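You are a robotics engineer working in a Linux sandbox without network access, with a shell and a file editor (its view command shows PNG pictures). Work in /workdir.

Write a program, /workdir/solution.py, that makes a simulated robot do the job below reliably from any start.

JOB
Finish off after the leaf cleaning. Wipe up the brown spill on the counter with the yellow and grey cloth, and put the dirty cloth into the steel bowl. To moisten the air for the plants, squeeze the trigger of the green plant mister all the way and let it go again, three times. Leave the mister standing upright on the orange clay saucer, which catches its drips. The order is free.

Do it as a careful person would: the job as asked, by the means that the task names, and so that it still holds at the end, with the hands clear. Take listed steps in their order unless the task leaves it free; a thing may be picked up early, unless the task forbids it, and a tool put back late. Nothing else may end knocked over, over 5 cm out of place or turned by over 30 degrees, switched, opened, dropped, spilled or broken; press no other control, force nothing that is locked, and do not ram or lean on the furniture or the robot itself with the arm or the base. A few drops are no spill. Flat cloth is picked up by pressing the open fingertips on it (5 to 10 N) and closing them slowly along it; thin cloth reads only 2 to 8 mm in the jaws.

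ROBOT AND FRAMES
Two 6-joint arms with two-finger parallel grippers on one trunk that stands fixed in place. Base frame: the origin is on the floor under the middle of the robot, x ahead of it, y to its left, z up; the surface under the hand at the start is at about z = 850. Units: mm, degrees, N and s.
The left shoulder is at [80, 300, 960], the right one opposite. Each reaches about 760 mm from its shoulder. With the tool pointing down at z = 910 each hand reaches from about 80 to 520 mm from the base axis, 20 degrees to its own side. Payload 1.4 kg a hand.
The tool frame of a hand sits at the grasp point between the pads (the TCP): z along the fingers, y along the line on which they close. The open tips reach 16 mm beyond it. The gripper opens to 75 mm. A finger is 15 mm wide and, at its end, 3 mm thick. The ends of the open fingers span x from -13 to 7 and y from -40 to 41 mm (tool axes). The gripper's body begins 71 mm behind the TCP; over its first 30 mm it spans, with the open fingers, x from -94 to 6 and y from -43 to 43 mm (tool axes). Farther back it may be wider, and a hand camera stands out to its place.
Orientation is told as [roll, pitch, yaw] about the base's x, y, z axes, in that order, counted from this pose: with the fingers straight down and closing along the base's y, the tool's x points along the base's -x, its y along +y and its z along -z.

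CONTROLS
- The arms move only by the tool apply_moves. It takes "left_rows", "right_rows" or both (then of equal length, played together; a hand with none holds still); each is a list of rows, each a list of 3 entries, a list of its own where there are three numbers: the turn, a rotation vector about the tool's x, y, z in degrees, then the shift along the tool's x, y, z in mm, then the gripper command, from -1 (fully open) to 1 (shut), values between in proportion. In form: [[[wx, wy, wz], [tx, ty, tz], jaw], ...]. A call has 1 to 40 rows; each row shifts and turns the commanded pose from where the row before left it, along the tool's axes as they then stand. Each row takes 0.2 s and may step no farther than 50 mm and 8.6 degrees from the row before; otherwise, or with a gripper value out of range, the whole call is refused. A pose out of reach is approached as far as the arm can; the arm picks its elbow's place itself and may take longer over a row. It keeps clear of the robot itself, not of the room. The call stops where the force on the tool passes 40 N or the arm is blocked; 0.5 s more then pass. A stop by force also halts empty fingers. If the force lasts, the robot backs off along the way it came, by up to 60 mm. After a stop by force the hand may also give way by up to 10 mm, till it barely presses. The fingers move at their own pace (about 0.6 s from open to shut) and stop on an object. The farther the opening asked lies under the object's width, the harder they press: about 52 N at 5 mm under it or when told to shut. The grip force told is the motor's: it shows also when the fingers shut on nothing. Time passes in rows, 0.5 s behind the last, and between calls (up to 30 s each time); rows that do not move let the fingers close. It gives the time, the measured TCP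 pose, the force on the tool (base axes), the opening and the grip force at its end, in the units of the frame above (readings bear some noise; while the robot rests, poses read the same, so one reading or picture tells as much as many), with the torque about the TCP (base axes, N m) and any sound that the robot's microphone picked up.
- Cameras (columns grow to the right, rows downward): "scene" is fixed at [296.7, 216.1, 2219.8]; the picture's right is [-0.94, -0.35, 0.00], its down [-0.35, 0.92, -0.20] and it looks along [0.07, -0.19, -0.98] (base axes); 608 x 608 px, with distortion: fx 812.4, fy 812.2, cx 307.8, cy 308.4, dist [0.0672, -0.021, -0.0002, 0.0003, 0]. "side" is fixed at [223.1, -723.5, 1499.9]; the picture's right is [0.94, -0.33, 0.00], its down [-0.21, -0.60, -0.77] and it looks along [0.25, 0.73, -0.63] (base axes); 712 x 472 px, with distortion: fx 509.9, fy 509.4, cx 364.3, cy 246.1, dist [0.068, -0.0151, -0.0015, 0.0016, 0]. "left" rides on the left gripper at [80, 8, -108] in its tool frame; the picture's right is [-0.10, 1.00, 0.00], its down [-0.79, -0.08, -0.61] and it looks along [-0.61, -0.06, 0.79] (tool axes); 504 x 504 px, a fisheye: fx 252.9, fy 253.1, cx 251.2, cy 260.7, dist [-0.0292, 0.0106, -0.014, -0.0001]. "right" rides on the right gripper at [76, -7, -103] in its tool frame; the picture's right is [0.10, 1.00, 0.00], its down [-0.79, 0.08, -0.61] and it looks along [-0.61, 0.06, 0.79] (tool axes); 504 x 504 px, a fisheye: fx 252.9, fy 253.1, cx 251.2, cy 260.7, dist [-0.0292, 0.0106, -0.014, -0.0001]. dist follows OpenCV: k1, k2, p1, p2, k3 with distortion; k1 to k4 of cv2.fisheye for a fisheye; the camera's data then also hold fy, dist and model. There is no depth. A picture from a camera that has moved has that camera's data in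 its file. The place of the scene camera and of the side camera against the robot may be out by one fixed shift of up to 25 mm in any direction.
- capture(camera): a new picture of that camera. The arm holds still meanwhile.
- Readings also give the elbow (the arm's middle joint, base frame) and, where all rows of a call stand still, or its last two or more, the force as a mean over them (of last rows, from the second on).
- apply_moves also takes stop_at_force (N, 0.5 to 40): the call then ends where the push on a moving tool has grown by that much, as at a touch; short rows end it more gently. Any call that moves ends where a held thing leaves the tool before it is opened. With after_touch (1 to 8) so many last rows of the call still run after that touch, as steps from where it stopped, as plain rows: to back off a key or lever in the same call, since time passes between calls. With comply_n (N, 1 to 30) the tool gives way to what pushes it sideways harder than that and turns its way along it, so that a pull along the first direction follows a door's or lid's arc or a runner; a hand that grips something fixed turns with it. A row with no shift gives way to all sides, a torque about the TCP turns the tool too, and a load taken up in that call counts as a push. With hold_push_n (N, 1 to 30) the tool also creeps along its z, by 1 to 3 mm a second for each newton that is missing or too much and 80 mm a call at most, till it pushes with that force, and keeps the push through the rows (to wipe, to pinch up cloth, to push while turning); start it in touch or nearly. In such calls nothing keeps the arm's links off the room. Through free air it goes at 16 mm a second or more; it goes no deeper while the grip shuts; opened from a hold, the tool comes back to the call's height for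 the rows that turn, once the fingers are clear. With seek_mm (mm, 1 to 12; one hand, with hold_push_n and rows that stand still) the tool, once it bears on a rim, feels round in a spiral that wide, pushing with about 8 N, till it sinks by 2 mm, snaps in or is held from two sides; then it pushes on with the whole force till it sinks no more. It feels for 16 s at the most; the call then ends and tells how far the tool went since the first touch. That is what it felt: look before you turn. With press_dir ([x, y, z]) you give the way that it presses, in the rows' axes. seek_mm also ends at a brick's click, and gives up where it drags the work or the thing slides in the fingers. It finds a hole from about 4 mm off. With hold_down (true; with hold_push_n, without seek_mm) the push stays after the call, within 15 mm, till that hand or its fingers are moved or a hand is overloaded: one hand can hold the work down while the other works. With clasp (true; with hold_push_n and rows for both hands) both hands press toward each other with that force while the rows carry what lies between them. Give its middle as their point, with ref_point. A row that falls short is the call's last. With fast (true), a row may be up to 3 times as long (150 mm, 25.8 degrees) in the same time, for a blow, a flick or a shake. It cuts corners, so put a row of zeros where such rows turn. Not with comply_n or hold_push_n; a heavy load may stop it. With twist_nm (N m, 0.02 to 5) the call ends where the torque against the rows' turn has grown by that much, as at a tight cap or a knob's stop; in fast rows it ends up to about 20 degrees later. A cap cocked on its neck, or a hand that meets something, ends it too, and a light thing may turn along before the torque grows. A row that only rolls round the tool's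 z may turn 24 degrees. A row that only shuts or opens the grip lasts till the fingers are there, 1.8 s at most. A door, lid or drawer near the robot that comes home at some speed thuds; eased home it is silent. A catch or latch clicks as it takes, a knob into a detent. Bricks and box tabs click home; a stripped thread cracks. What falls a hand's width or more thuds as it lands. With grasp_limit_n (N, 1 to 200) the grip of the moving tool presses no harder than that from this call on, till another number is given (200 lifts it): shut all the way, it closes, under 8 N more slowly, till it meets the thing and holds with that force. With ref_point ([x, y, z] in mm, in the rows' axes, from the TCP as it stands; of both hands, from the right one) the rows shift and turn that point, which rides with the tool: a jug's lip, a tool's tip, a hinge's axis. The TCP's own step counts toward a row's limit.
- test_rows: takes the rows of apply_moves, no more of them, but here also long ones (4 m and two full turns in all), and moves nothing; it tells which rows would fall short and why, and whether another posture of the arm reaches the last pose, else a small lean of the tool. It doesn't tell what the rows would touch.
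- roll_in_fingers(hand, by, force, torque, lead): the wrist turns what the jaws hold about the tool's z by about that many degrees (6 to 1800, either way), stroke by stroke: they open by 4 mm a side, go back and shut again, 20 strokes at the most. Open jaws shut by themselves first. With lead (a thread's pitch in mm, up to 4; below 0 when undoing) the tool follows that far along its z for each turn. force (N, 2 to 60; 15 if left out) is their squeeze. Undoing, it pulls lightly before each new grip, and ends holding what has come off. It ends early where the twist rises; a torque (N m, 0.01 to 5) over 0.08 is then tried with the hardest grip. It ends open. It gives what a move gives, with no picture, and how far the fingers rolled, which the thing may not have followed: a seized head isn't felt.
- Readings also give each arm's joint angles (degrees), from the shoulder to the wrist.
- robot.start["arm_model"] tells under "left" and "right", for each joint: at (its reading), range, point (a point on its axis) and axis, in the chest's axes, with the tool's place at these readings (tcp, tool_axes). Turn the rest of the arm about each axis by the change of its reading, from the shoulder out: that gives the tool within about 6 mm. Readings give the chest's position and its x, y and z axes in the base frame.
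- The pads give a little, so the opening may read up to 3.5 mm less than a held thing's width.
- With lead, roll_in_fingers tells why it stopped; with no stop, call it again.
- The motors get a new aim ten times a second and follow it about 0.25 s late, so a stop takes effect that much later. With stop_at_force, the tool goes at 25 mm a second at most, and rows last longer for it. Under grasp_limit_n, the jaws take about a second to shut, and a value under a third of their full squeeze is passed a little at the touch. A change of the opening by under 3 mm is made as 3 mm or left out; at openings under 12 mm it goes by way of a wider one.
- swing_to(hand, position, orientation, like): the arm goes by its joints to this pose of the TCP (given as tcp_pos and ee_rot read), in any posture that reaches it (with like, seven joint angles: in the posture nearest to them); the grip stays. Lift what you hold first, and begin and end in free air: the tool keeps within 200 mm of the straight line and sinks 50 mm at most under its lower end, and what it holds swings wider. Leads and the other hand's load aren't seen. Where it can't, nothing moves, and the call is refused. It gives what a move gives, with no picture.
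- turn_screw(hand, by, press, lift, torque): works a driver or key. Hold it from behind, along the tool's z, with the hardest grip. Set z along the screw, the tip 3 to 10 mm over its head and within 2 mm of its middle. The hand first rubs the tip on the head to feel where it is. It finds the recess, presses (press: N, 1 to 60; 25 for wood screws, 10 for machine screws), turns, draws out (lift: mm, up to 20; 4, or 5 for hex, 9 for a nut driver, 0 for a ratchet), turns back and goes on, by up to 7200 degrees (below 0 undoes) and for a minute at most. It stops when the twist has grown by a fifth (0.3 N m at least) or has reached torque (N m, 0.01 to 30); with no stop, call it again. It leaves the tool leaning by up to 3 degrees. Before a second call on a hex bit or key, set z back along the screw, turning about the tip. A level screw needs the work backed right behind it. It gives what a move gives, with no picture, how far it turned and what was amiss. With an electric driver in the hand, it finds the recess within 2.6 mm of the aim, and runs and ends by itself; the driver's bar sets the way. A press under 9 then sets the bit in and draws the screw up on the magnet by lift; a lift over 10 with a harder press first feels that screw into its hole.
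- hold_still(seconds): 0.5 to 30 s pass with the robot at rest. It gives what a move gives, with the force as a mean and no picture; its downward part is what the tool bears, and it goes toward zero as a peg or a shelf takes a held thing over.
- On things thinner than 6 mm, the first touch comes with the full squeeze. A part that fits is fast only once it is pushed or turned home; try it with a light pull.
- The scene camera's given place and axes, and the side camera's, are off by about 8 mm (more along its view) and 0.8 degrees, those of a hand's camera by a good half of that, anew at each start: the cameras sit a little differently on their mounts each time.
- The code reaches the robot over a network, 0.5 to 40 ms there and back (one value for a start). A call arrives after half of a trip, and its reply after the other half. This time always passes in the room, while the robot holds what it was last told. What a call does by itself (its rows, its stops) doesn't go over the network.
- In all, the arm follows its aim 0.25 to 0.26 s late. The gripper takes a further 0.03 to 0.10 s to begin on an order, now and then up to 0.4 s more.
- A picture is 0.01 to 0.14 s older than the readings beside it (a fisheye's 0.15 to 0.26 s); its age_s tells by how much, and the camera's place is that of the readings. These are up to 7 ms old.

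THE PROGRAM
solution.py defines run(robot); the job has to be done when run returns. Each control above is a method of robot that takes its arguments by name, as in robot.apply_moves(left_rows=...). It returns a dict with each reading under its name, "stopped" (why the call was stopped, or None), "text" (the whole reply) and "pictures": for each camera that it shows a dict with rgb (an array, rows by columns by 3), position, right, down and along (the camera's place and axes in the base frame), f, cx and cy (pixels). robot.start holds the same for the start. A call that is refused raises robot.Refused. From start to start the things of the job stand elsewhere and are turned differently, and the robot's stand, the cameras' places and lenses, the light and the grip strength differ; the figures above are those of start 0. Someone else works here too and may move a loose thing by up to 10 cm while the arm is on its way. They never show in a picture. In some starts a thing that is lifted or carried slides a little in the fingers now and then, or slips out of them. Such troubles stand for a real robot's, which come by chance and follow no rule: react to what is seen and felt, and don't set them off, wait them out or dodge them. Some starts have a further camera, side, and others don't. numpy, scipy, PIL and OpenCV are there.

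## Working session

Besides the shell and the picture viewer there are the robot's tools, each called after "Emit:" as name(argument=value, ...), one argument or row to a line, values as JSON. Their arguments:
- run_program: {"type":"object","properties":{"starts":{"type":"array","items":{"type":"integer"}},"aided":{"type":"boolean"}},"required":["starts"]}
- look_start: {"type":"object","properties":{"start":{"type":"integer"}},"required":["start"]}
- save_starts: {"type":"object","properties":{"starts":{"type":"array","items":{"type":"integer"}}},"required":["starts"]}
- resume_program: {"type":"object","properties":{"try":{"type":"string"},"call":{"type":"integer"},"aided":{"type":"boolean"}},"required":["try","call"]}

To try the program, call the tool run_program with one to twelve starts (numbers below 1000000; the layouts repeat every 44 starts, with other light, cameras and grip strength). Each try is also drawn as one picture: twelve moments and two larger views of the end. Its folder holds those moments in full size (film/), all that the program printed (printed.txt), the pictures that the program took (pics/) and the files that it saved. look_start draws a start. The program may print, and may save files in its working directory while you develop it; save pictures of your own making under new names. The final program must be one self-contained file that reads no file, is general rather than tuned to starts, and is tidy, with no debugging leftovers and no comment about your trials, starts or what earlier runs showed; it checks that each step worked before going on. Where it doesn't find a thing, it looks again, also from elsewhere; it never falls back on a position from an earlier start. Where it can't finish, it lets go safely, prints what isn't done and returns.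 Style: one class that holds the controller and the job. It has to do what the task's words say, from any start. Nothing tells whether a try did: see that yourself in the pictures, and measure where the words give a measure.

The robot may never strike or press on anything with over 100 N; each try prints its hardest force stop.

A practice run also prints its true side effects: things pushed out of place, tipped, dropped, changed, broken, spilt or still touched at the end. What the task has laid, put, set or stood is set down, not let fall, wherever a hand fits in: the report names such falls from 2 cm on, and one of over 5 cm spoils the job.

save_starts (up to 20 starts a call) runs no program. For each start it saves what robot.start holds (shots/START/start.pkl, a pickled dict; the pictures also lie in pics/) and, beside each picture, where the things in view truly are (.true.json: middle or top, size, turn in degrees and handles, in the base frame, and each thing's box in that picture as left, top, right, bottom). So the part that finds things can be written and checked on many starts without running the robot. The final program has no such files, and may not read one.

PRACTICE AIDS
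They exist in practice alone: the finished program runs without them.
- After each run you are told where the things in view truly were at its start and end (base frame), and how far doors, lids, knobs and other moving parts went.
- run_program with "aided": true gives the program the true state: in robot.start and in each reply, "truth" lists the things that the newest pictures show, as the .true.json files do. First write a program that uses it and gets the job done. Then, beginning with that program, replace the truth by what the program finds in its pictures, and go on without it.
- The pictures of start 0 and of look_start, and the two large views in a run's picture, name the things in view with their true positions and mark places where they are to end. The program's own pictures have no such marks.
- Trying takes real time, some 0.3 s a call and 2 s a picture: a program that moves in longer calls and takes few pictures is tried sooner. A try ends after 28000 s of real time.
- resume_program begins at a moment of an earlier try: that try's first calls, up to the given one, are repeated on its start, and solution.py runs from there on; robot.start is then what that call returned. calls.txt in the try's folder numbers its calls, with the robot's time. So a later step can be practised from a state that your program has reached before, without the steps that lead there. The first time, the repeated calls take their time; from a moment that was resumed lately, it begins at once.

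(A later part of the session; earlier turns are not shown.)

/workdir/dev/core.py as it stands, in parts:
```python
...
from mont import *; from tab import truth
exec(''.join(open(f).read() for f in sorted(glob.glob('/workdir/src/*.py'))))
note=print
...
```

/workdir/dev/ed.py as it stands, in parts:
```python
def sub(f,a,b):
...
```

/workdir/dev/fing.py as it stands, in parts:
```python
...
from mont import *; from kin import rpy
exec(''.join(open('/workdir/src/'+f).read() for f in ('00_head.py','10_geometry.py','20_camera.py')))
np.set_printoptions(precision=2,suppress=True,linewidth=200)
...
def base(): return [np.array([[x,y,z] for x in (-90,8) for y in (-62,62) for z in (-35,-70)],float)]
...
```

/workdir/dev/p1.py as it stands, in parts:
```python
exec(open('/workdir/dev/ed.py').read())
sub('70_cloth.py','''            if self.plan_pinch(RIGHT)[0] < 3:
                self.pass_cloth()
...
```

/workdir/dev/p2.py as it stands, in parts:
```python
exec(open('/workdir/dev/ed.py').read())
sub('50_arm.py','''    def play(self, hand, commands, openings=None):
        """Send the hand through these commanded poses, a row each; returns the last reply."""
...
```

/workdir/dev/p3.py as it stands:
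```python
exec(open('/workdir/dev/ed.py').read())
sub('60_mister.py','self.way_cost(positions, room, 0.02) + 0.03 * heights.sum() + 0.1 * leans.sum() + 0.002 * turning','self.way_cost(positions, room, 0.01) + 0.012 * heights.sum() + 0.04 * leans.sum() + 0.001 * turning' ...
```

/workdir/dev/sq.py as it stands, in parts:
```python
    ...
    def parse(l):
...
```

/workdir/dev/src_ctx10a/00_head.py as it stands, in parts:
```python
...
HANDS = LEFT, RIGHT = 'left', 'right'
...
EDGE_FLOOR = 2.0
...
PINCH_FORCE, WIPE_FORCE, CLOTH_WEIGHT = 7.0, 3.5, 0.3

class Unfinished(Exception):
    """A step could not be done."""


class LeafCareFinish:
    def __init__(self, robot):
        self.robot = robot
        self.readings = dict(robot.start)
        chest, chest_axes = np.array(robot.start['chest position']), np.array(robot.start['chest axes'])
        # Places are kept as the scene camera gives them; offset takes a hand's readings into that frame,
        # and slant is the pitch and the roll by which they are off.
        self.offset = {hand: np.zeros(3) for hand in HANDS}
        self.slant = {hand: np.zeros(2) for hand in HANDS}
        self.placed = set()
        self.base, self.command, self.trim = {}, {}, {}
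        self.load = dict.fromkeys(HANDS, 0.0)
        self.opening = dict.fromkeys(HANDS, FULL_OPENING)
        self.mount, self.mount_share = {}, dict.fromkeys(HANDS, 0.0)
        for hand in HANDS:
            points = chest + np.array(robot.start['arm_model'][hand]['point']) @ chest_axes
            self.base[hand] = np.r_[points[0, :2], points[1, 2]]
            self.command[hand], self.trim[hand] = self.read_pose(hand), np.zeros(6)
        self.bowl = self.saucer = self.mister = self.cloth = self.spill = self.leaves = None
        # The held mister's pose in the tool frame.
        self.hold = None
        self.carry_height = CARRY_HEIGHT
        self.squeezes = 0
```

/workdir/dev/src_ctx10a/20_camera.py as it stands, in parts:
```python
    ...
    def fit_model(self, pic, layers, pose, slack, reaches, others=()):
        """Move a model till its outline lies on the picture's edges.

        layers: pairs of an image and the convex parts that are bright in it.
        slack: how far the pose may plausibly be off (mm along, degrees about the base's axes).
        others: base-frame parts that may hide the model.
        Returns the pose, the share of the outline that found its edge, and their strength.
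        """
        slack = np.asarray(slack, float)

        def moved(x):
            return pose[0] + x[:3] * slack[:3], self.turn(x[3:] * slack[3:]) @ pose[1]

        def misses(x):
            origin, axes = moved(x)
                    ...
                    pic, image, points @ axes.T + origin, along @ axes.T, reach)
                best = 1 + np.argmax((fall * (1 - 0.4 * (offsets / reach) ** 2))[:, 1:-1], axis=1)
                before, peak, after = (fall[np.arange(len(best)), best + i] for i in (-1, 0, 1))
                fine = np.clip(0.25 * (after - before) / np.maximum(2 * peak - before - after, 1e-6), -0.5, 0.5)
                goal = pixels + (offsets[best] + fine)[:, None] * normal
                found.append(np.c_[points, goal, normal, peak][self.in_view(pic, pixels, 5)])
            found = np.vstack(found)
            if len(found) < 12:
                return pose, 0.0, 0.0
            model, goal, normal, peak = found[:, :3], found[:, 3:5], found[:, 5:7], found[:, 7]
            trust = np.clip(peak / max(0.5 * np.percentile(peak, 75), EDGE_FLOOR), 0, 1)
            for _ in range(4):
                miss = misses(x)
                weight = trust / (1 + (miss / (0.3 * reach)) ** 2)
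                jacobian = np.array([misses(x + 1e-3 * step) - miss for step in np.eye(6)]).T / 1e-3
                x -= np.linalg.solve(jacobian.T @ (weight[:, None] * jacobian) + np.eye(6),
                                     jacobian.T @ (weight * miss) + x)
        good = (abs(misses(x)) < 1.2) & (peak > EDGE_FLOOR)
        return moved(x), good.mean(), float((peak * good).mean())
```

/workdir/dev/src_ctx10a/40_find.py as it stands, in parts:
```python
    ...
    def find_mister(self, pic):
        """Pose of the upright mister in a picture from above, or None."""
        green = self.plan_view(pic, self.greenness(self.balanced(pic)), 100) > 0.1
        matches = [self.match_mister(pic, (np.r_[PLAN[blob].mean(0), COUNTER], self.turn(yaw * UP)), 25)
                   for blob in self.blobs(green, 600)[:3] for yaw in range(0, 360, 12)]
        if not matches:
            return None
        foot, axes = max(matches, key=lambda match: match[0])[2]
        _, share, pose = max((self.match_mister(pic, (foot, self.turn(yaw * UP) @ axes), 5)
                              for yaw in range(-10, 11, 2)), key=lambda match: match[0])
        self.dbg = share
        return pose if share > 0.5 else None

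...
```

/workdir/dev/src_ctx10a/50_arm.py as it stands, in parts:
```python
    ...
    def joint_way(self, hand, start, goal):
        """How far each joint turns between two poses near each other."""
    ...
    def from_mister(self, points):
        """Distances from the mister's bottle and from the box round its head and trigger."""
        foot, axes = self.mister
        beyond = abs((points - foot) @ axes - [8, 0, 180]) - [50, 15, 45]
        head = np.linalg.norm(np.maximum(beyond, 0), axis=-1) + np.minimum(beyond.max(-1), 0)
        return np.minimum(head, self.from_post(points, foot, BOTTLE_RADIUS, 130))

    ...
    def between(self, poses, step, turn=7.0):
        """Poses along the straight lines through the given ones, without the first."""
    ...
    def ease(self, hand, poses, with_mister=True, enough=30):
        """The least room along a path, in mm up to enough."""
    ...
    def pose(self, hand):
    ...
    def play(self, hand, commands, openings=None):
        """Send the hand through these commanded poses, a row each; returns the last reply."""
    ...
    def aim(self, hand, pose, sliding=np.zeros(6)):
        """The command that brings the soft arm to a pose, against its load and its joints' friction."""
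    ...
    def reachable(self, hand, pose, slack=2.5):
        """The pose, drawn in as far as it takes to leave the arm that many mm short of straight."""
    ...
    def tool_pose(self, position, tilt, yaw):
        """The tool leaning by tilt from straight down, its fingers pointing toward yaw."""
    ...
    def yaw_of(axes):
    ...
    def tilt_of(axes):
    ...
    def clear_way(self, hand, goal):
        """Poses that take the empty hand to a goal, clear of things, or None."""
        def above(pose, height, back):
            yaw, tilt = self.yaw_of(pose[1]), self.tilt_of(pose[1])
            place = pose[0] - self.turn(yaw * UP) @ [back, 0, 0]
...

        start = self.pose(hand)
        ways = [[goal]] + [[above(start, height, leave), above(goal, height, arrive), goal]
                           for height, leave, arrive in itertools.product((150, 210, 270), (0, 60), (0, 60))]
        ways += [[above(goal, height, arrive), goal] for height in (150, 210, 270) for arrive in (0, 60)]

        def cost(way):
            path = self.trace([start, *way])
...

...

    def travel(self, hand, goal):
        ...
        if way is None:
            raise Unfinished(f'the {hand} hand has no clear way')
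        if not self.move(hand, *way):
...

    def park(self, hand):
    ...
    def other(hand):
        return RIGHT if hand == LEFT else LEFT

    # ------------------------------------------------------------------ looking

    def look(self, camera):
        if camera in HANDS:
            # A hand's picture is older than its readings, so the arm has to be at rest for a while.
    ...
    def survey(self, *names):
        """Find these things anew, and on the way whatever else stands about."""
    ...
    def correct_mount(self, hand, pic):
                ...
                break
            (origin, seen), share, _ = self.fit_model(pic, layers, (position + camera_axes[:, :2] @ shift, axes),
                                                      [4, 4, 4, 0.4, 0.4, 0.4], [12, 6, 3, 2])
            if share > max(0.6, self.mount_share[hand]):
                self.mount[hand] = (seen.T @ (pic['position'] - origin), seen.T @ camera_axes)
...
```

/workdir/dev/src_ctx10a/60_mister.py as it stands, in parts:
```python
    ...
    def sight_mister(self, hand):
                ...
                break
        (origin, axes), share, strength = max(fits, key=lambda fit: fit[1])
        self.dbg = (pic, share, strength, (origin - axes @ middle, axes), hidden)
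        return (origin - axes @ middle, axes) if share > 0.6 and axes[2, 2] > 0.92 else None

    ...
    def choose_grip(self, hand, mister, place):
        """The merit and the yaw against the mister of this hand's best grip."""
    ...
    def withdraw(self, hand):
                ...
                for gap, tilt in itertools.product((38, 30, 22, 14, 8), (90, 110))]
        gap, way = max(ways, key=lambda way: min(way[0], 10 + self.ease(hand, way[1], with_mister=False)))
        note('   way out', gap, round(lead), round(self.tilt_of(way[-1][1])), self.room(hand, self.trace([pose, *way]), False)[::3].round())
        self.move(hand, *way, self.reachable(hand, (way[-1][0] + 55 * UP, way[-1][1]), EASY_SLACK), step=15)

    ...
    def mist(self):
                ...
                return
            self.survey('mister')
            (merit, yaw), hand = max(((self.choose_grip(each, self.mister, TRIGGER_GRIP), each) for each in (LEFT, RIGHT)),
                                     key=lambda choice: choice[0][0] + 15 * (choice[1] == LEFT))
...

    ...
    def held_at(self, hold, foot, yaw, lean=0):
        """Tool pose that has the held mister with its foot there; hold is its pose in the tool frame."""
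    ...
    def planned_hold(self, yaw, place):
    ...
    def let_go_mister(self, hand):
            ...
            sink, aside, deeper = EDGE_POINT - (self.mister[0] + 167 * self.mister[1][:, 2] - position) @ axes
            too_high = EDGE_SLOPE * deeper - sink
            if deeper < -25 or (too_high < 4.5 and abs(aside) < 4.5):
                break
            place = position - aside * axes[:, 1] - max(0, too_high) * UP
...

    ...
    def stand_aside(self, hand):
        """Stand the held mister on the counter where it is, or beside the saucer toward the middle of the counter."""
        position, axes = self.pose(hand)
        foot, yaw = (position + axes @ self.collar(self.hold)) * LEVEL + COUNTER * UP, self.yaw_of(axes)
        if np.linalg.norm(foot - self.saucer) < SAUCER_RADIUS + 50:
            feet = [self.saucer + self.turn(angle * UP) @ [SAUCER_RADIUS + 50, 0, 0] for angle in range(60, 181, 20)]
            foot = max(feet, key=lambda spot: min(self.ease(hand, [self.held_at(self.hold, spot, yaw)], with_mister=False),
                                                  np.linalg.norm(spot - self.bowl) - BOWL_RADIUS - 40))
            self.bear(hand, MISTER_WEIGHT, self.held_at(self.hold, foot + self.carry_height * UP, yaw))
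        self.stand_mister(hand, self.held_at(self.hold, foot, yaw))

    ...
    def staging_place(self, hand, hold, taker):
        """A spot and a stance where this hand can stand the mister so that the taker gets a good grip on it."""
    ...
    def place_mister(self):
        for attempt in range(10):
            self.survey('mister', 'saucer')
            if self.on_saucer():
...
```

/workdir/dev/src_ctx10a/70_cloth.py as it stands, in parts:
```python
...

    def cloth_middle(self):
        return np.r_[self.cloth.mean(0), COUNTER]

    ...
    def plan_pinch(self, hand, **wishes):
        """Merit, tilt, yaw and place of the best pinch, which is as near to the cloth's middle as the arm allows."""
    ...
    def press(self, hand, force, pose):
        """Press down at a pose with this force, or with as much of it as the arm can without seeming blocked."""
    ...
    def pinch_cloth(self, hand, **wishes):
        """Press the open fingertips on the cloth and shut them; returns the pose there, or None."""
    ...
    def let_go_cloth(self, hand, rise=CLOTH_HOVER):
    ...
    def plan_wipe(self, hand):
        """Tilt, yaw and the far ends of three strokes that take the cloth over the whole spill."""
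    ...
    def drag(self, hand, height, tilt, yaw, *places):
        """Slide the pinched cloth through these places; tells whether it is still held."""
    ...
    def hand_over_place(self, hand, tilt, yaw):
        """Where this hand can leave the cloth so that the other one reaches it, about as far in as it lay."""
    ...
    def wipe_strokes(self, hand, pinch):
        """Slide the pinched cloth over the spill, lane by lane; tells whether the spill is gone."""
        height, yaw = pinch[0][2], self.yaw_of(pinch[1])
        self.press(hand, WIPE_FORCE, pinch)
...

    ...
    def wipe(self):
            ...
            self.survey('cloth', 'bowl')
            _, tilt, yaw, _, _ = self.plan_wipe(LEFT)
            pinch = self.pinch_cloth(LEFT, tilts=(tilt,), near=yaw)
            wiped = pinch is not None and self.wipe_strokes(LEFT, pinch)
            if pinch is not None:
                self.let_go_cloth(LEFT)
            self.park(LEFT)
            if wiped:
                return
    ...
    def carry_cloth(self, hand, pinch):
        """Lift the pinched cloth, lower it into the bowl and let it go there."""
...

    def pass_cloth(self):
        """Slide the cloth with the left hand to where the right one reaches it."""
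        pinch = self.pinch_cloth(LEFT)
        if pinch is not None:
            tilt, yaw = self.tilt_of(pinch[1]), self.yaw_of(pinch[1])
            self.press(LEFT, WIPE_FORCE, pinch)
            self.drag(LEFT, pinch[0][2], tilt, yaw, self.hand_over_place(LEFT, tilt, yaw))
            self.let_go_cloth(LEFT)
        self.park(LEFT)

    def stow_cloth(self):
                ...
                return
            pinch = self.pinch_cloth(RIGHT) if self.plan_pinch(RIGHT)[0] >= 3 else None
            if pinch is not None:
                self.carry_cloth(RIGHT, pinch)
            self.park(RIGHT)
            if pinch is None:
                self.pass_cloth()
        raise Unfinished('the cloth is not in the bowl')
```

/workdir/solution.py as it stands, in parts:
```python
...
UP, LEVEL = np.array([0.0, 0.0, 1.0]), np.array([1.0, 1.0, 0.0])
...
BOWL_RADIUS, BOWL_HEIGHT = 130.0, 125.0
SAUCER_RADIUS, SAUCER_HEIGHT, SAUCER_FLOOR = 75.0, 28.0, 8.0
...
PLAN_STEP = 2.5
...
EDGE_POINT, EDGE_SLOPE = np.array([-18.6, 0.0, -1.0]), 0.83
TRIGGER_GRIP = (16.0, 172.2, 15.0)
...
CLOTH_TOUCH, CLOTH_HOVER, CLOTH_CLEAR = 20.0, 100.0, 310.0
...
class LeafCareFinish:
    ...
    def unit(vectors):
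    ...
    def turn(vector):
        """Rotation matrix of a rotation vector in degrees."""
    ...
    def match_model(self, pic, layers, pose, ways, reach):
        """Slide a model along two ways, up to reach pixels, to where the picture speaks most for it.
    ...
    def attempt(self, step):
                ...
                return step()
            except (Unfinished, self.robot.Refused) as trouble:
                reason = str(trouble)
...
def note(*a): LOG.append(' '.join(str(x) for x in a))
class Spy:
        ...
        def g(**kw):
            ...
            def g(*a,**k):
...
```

```bash
cd /workdir && cat dev/ed.py && cat > /tmp/ed1.py <<'EOF'
exec(open('/workdir/dev/ed.py').read())
import re,glob
# one class only
sub('00_head.py','''class Unfinished(Exception):
    """A step could not be done."""


class LeafCareFinish:
''','''class LeafCareFinish:
    """The controller and the job. A step that can't be done raises a RuntimeError that tells why."""

''')
for f in glob.glob('/workdir/src/*.py'):
    s=open(f).read(); s=s.replace('raise Unfinished(','raise RuntimeError(').replace('(Unfinished, self.robot.Refused)','(RuntimeError, ValueError, self.robot.Refused)'); open(f,'w').write(s)
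# unused strength
sub('20_camera.py',"Returns the pose, the share of the outline that found its edge, and their strength.","Returns the pose and the share of the outline that found its edge.")
sub('20_camera.py',"return pose, 0.0, 0.0","return pose, 0.0")
sub('20_camera.py','''        good = (abs(misses(x)) < 1.2) & (peak > EDGE_FLOOR)
        return moved(x), good.mean(), float((peak * good).mean())
''','''        return moved(x), np.mean((abs(misses(x)) < 1.2) & (peak > EDGE_FLOOR))
''')
sub('50_arm.py','''            (origin, seen), share, _ = self.fit_model(pic, layers, (position + camera_axes[:, :2] @ shift, axes),
                                                      [4, 4, 4, 0.4, 0.4, 0.4], [12, 6, 3, 2])
''','''            (origin, seen), share = self.fit_model(pic, layers, (position + camera_axes[:, :2] @ shift, axes),
                                                   [4, 4, 4, 0.4, 0.4, 0.4], [12, 6, 3, 2])
''')
sub('60_mister.py',"(origin, axes), share, strength = max(fits","(origin, axes), share = max(fits")
sub('60_mister.py',"self.dbg = (pic, share, strength, ","self.dbg = (pic, share, 0, ")
sub('40_find.py',"        self.dbg = share\n","")
sub('60_mister.py','''        gap, way = max(ways, key=lambda way: min(way[0], 10 + self.ease(hand, way[1], with_mister=False)))
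        note('   way out', gap, round(lead),''','''        _, way = max(ways, key=lambda way: min(way[0], 10 + self.ease(hand, way[1], with_mister=False)))
        note('   way out', _, round(lead),''')
sub('70_cloth.py',"height, yaw = pinch[0][2], self.yaw_of(pinch[1])","height = pinch[0][2]")
# hands by where the bowl stands
sub('70_cloth.py','''    def cloth_middle(self):
''','''    def bowl_hand(self):
        """The hand on the bowl's side, which puts the cloth away; the other one has more room to wipe."""
        return min(HANDS, key=lambda hand: np.linalg.norm(self.bowl - self.base[hand]))

    def cloth_middle(self):
''')
sub('70_cloth.py','''            _, tilt, yaw, _, _ = self.plan_wipe(LEFT)
            pinch = self.pinch_cloth(LEFT, tilts=(tilt,), near=yaw)
            wiped = pinch is not None and self.wipe_strokes(LEFT, pinch)
            if pinch is not None:
                self.let_go_cloth(LEFT)
            self.park(LEFT)
''','''            hand = self.other(self.bowl_hand())
            _, tilt, yaw, _, _ = self.plan_wipe(hand)
            pinch = self.pinch_cloth(hand, tilts=(tilt,), near=yaw)
            wiped = pinch is not None and self.wipe_strokes(hand, pinch)
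            if pinch is not None:
                self.let_go_cloth(hand)
            self.park(hand)
''')
sub('70_cloth.py','''    def pass_cloth(self):
        """Slide the cloth with the left hand to where the right one reaches it."""
        pinch = self.pinch_cloth(LEFT)
        if pinch is not None:
            tilt, yaw = self.tilt_of(pinch[1]), self.yaw_of(pinch[1])
            self.press(LEFT, WIPE_FORCE, pinch)
            self.drag(LEFT, pinch[0][2], tilt, yaw, self.hand_over_place(LEFT, tilt, yaw))
            self.let_go_cloth(LEFT)
        self.park(LEFT)
''','''    def pass_cloth(self, hand):
        """Slide the cloth with this hand to where the other one reaches it."""
        pinch = self.pinch_cloth(hand)
        if pinch is not None:
            tilt, yaw = self.tilt_of(pinch[1]), self.yaw_of(pinch[1])
            self.press(hand, WIPE_FORCE, pinch)
            self.drag(hand, pinch[0][2], tilt, yaw, self.hand_over_place(hand, tilt, yaw))
            self.let_go_cloth(hand)
        self.park(hand)
''')
sub('70_cloth.py','''            pinch = self.pinch_cloth(RIGHT) if self.plan_pinch(RIGHT)[0] >= 3 else None
            if pinch is not None:
                self.carry_cloth(RIGHT, pinch)
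            self.park(RIGHT)
            if pinch is None:
                self.pass_cloth()
''','''            hand = self.bowl_hand()
            pinch = self.pinch_cloth(hand) if self.plan_pinch(hand)[0] >= 3 else None
            if pinch is not None:
                self.carry_cloth(hand, pinch)
            self.park(hand)
            if pinch is None:
                self.pass_cloth(self.other(hand))
''')
sub('60_mister.py',"self.survey('mister', 'saucer')","self.survey('mister', 'saucer', 'bowl')")
EOF
python /tmp/ed1.py && cat > dev/final.sh <<'EOF'
#!/bin/sh
cd /workdir; cat src/*.py | grep -v "note(" | grep -v "self.dbg" > solution.py; python -m py_compile solution.py
EOF
sh dev/final.sh && awk 'length>120{print FILENAME": "FNR": "length": "$0}' solution.py; grep -n "Unfinished" solution.py; wc -l solution.py
```

```text
def sub(f,a,b):
    f='/workdir/src/'+f; s=open(f).read(); assert s.count(a)==1,(f,a,s.count(a)); open(f,'w').write(s.replace(a,b))
solution.py: 613: 123:         path = [self.pose(hand), *(self.reachable(hand, pose) for pose in self.between([self.pose(hand), *poses], 60, 20))]
solution.py: 615: 122:         commands = [self.command[hand], *(self.aim(hand, pose) for pose in path[1:-1]), self.aim(hand, path[-1], sliding)]
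solution.py: 707: 125:         """Learn that the hand is that far from where it was thought; the other one is taken to be alike till it is known."""
solution.py: 811: 123:             foot = max((self.match_model(pic, [(None, label), (evidence, body)], (foot + depth * ahead, axes), ways, reach)
solution.py: 858: 122:         """Learn the hand's slant from the mister, which it sees standing upright; returns that as it would see it now."""
solution.py: 861: 125:         self.slant[hand] += np.linalg.solve(ways @ ways.T + 0.03 * np.eye(2), ways @ np.degrees(np.cross(UP, seen[1][:, 2])))
solution.py: 904: 128:             if abs(aside) < 3.5 and abs(sink) < 5 and abs(deeper) < 6 and abs(EDGE_SLOPE * deeper - sink) < 2.2 + 0.3 * attempt:
solution.py: 961: 123:             (merit, yaw), hand = max(((self.choose_grip(each, self.mister, TRIGGER_GRIP), each) for each in (LEFT, RIGHT)),
solution.py: 1162: 123:             foot = max(feet, key=lambda spot: min(self.ease(hand, [self.held_at(self.hold, spot, yaw)], with_mister=False),
solution.py: 1205: 125:         """The next grip on the collar: its hand, yaw and place, and its staging if the other hand is to go on from there."""
solution.py: 1216: 126:         return hand, yaw, place, self.staging_place(hand, self.planned_hold(yaw, place), self.other(hand)) if staged else None
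solution.py: 1353: 123:         return ((brown > level + 0.035) & seen & place).sum() * PLAN_STEP ** 2, (self.spill & ~seen).sum() * PLAN_STEP ** 2
solution.py: 1409: 124:             way = [self.tool_pose(self.bowl + CLOTH_CLEAR * UP, 70, bearing), self.tool_pose(place + 200 * UP, 42, bearing),
solution.py: 1410: 125:                    self.tool_pose(place + 130 * UP, max(tilt, 15), bearing), self.tool_pose(place + low * UP, tilt, bearing)]
1504 solution.py
```

```bash
cd /workdir && cat > /tmp/ed2.py <<'EOF'
exec(open('/workdir/dev/ed.py').read())
sub('50_arm.py','''        path = [self.pose(hand), *(self.reachable(hand, pose) for pose in self.between([self.pose(hand), *poses], 60, 20))]
        sliding = np.clip(self.joint_way(hand, path[-2], path[-1]) / np.radians(0.15), -1, 1)
        commands = [self.command[hand], *(self.aim(hand, pose) for pose in path[1:-1]), self.aim(hand, path[-1], sliding)]
        return not self.play(hand, self.between(commands, step))['stopped']
''','''        start = self.pose(hand)
        path = [start, *(self.reachable(hand, pose) for pose in self.between([start, *poses], 60, 20))]
        sliding = np.clip(self.joint_way(hand, path[-2], path[-1]) / np.radians(0.15), -1, 1)
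        commands = [*(self.aim(hand, pose) for pose in path[1:-1]), self.aim(hand, path[-1], sliding)]
        return not self.play(hand, self.between([self.command[hand], *commands], step))['stopped']
''')
sub('50_arm.py','''"""Learn that the hand is that far from where it was thought; the other one is taken to be alike till it is known."""''',
 '''"""Learn that the hand is that far from where it was thought; the other counts as alike till it is known."""''')
sub('60_mister.py','''            foot = max((self.match_model(pic, [(None, label), (evidence, body)], (foot + depth * ahead, axes), ways, reach)
                        for depth in depths), key=lambda match: match[0])[2][0]
''','''            matches = [self.match_model(pic, layers, (foot + depth * ahead, axes), ways, reach) for depth in depths]
            foot = max(matches, key=lambda match: match[0])[2][0]
''')
sub('60_mister.py','''        foot, axes = self.mister
        ahead = self.unit((foot - pic['position']) * LEVEL)
''','''        layers = [(None, label), (evidence, body)]
        foot, axes = self.mister
        ahead = self.unit((foot - pic['position']) * LEVEL)
''')
sub('60_mister.py','''"""Learn the hand's slant from the mister, which it sees standing upright; returns that as it would see it now."""''',
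 '''"""Learn the hand's slant from the mister, seen standing upright; returns that as it would be seen now."""''')
sub('60_mister.py','''        self.slant[hand] += np.linalg.solve(ways @ ways.T + 0.03 * np.eye(2), ways @ np.degrees(np.cross(UP, seen[1][:, 2])))
''','''        lean = np.degrees(np.cross(UP, seen[1][:, 2]))
        self.slant[hand] += np.linalg.solve(ways @ ways.T + 0.03 * np.eye(2), ways @ lean)
''')
sub('60_mister.py','''            if abs(aside) < 3.5 and abs(sink) < 5 and abs(deeper) < 6 and abs(EDGE_SLOPE * deeper - sink) < 2.2 + 0.3 * attempt:
''','''            too_high = EDGE_SLOPE * deeper - sink
            if abs(aside) < 3.5 and abs(sink) < 5 and abs(deeper) < 6 and abs(too_high) < 2.2 + 0.3 * attempt:
''')
sub('60_mister.py','''            (merit, yaw), hand = max(((self.choose_grip(each, self.mister, TRIGGER_GRIP), each) for each in (LEFT, RIGHT)),
                                     key=lambda choice: choice[0][0] + 15 * (choice[1] == LEFT))
''','''            grips = {each: self.choose_grip(each, self.mister, TRIGGER_GRIP) for each in HANDS}
            hand = max(HANDS, key=lambda each: grips[each][0] - 15 * (each == self.bowl_hand()))
            merit, yaw = grips[hand]
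''')
sub('60_mister.py',"            self.survey('mister')\n","            self.survey('mister', 'bowl')\n")
sub('60_mister.py','''            feet = [self.saucer + self.turn(angle * UP) @ [SAUCER_RADIUS + 50, 0, 0] for angle in range(60, 181, 20)]
            foot = max(feet, key=lambda spot: min(self.ease(hand, [self.held_at(self.hold, spot, yaw)], with_mister=False),
                                                  np.linalg.norm(spot - self.bowl) - BOWL_RADIUS - 40))
''','''            angles = np.copysign(np.arange(60, 181, 20), -self.saucer[1])
            foot = max((self.saucer + self.turn(angle * UP) @ [SAUCER_RADIUS + 50, 0, 0] for angle in angles), key=room)
''')
sub('60_mister.py','''beside the saucer toward the middle of the counter."""
        position, axes = self.pose(hand)
''','''beside the saucer toward the middle of the counter."""
        def room(spot):
            return min(self.ease(hand, [self.held_at(self.hold, spot, yaw)], with_mister=False),
                       np.linalg.norm(spot - self.bowl) - BOWL_RADIUS - 40)

        position, axes = self.pose(hand)
''')
sub('60_mister.py','''"""The next grip on the collar: its hand, yaw and place, and its staging if the other hand is to go on from there."""''',
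 '''"""The next grip on the collar: its hand, yaw and place, and its staging if the other hand is to take over."""''')
sub('60_mister.py','''        return hand, yaw, place, self.staging_place(hand, self.planned_hold(yaw, place), self.other(hand)) if staged else None
''','''        staging = self.staging_place(hand, self.planned_hold(yaw, place), self.other(hand)) if staged else None
        return hand, yaw, place, staging
''')
sub('70_cloth.py','''        return ((brown > level + 0.035) & seen & place).sum() * PLAN_STEP ** 2, (self.spill & ~seen).sum() * PLAN_STEP ** 2
''','''        left, hidden = (brown > level + 0.035) & seen & place, self.spill & ~seen
        return left.sum() * PLAN_STEP ** 2, hidden.sum() * PLAN_STEP ** 2
''')
sub('70_cloth.py','''            way = [self.tool_pose(self.bowl + CLOTH_CLEAR * UP, 70, bearing), self.tool_pose(place + 200 * UP, 42, bearing),
                   self.tool_pose(place + 130 * UP, max(tilt, 15), bearing), self.tool_pose(place + low * UP, tilt, bearing)]
''','''            way = [self.tool_pose(self.bowl + CLOTH_CLEAR * UP, 70, bearing),
                   self.tool_pose(place + 200 * UP, 42, bearing),
                   self.tool_pose(place + 130 * UP, max(tilt, 15), bearing),
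                   self.tool_pose(place + low * UP, tilt, bearing)]
''')
# bowl_hand belongs beside other()
sub('70_cloth.py','''    def bowl_hand(self):
        """The hand on the bowl's side, which puts the cloth away; the other one has more room to wipe."""
        return min(HANDS, key=lambda hand: np.linalg.norm(self.bowl - self.base[hand]))

''','')
sub('50_arm.py','''        return RIGHT if hand == LEFT else LEFT
''','''        return RIGHT if hand == LEFT else LEFT

    def bowl_hand(self):
        """The hand on the bowl's side, which puts the cloth away; the other one has more room for the rest."""
        return min(HANDS, key=lambda hand: np.linalg.norm(self.bowl - self.base[hand]))
''')
EOF
python /tmp/ed2.py && sh dev/final.sh && awk 'length>120{print FILENAME": "FNR": "length": "$0}' solution.py; cat > dev/lint.py <<'EOF'
# crude lint: unused locals, unused constants, unused / unknown methods
import ast,re,builtins
src=open('/workdir/solution.py').read(); T=ast.parse(src)
names=[n for n in ast.walk(T) if isinstance(n,ast.Name)]
top={t.id for n in T.body if isinstance(n,ast.Assign) for x in n.targets for t in ast.walk(x) if isinstance(t,ast.Name)}
print('unused constants',[c for c in top if not any(n.id==c and isinstance(n.ctx,ast.Load) for n in names)])
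C=[n for n in T.body if isinstance(n,ast.ClassDef)][0]
meth={f.name for f in C.body if isinstance(f,ast.FunctionDef)}
attrs={n.attr for n in ast.walk(T) if isinstance(n,ast.Attribute)}
print('unused methods',[m for m in meth if m not in attrs])
selfs=[n for n in ast.walk(T) if isinstance(n,ast.Attribute) and isinstance(n.value,ast.Name) and n.value.id in('self','cls')]
stored={n.attr for n in selfs if isinstance(n.ctx,ast.Store)}
print('unknown attrs',{n.attr for n in selfs}-meth-stored,'unread',stored-{n.attr for n in selfs if isinstance(n.ctx,ast.Load)})
imports={a.asname or a.name for n in T.body if isinstance(n,(ast.Import,ast.ImportFrom)) for a in n.names}
for f in C.body:
    if not isinstance(f,ast.FunctionDef): continue
    st={n.id for n in ast.walk(f) if isinstance(n,ast.Name) and isinstance(n.ctx,ast.Store)}|{a.arg for a in ast.walk(f) if isinstance(a,ast.arg)}|{g.name for g in ast.walk(f) if isinstance(g,ast.FunctionDef) and g is not f}|{h.name for h in ast.walk(f) if isinstance(h,ast.ExceptHandler) and h.name}
    ld={n.id for n in ast.walk(f) if isinstance(n,ast.Name) and isinstance(n.ctx,ast.Load)}
    if st-ld-{'_'}: print(f.name,'unused',st-ld-{'_'})
    un=ld-st-top-imports-set(dir(builtins))
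    if un: print(f.name,'undefined',un)
EOF
python dev/lint.py
```

```text
unused constants []
unused methods ['find_saucer', 'find_leaves', 'find_mister', 'find_bowl', 'find_spill', '__init__']
unknown attrs set() unread set()
```

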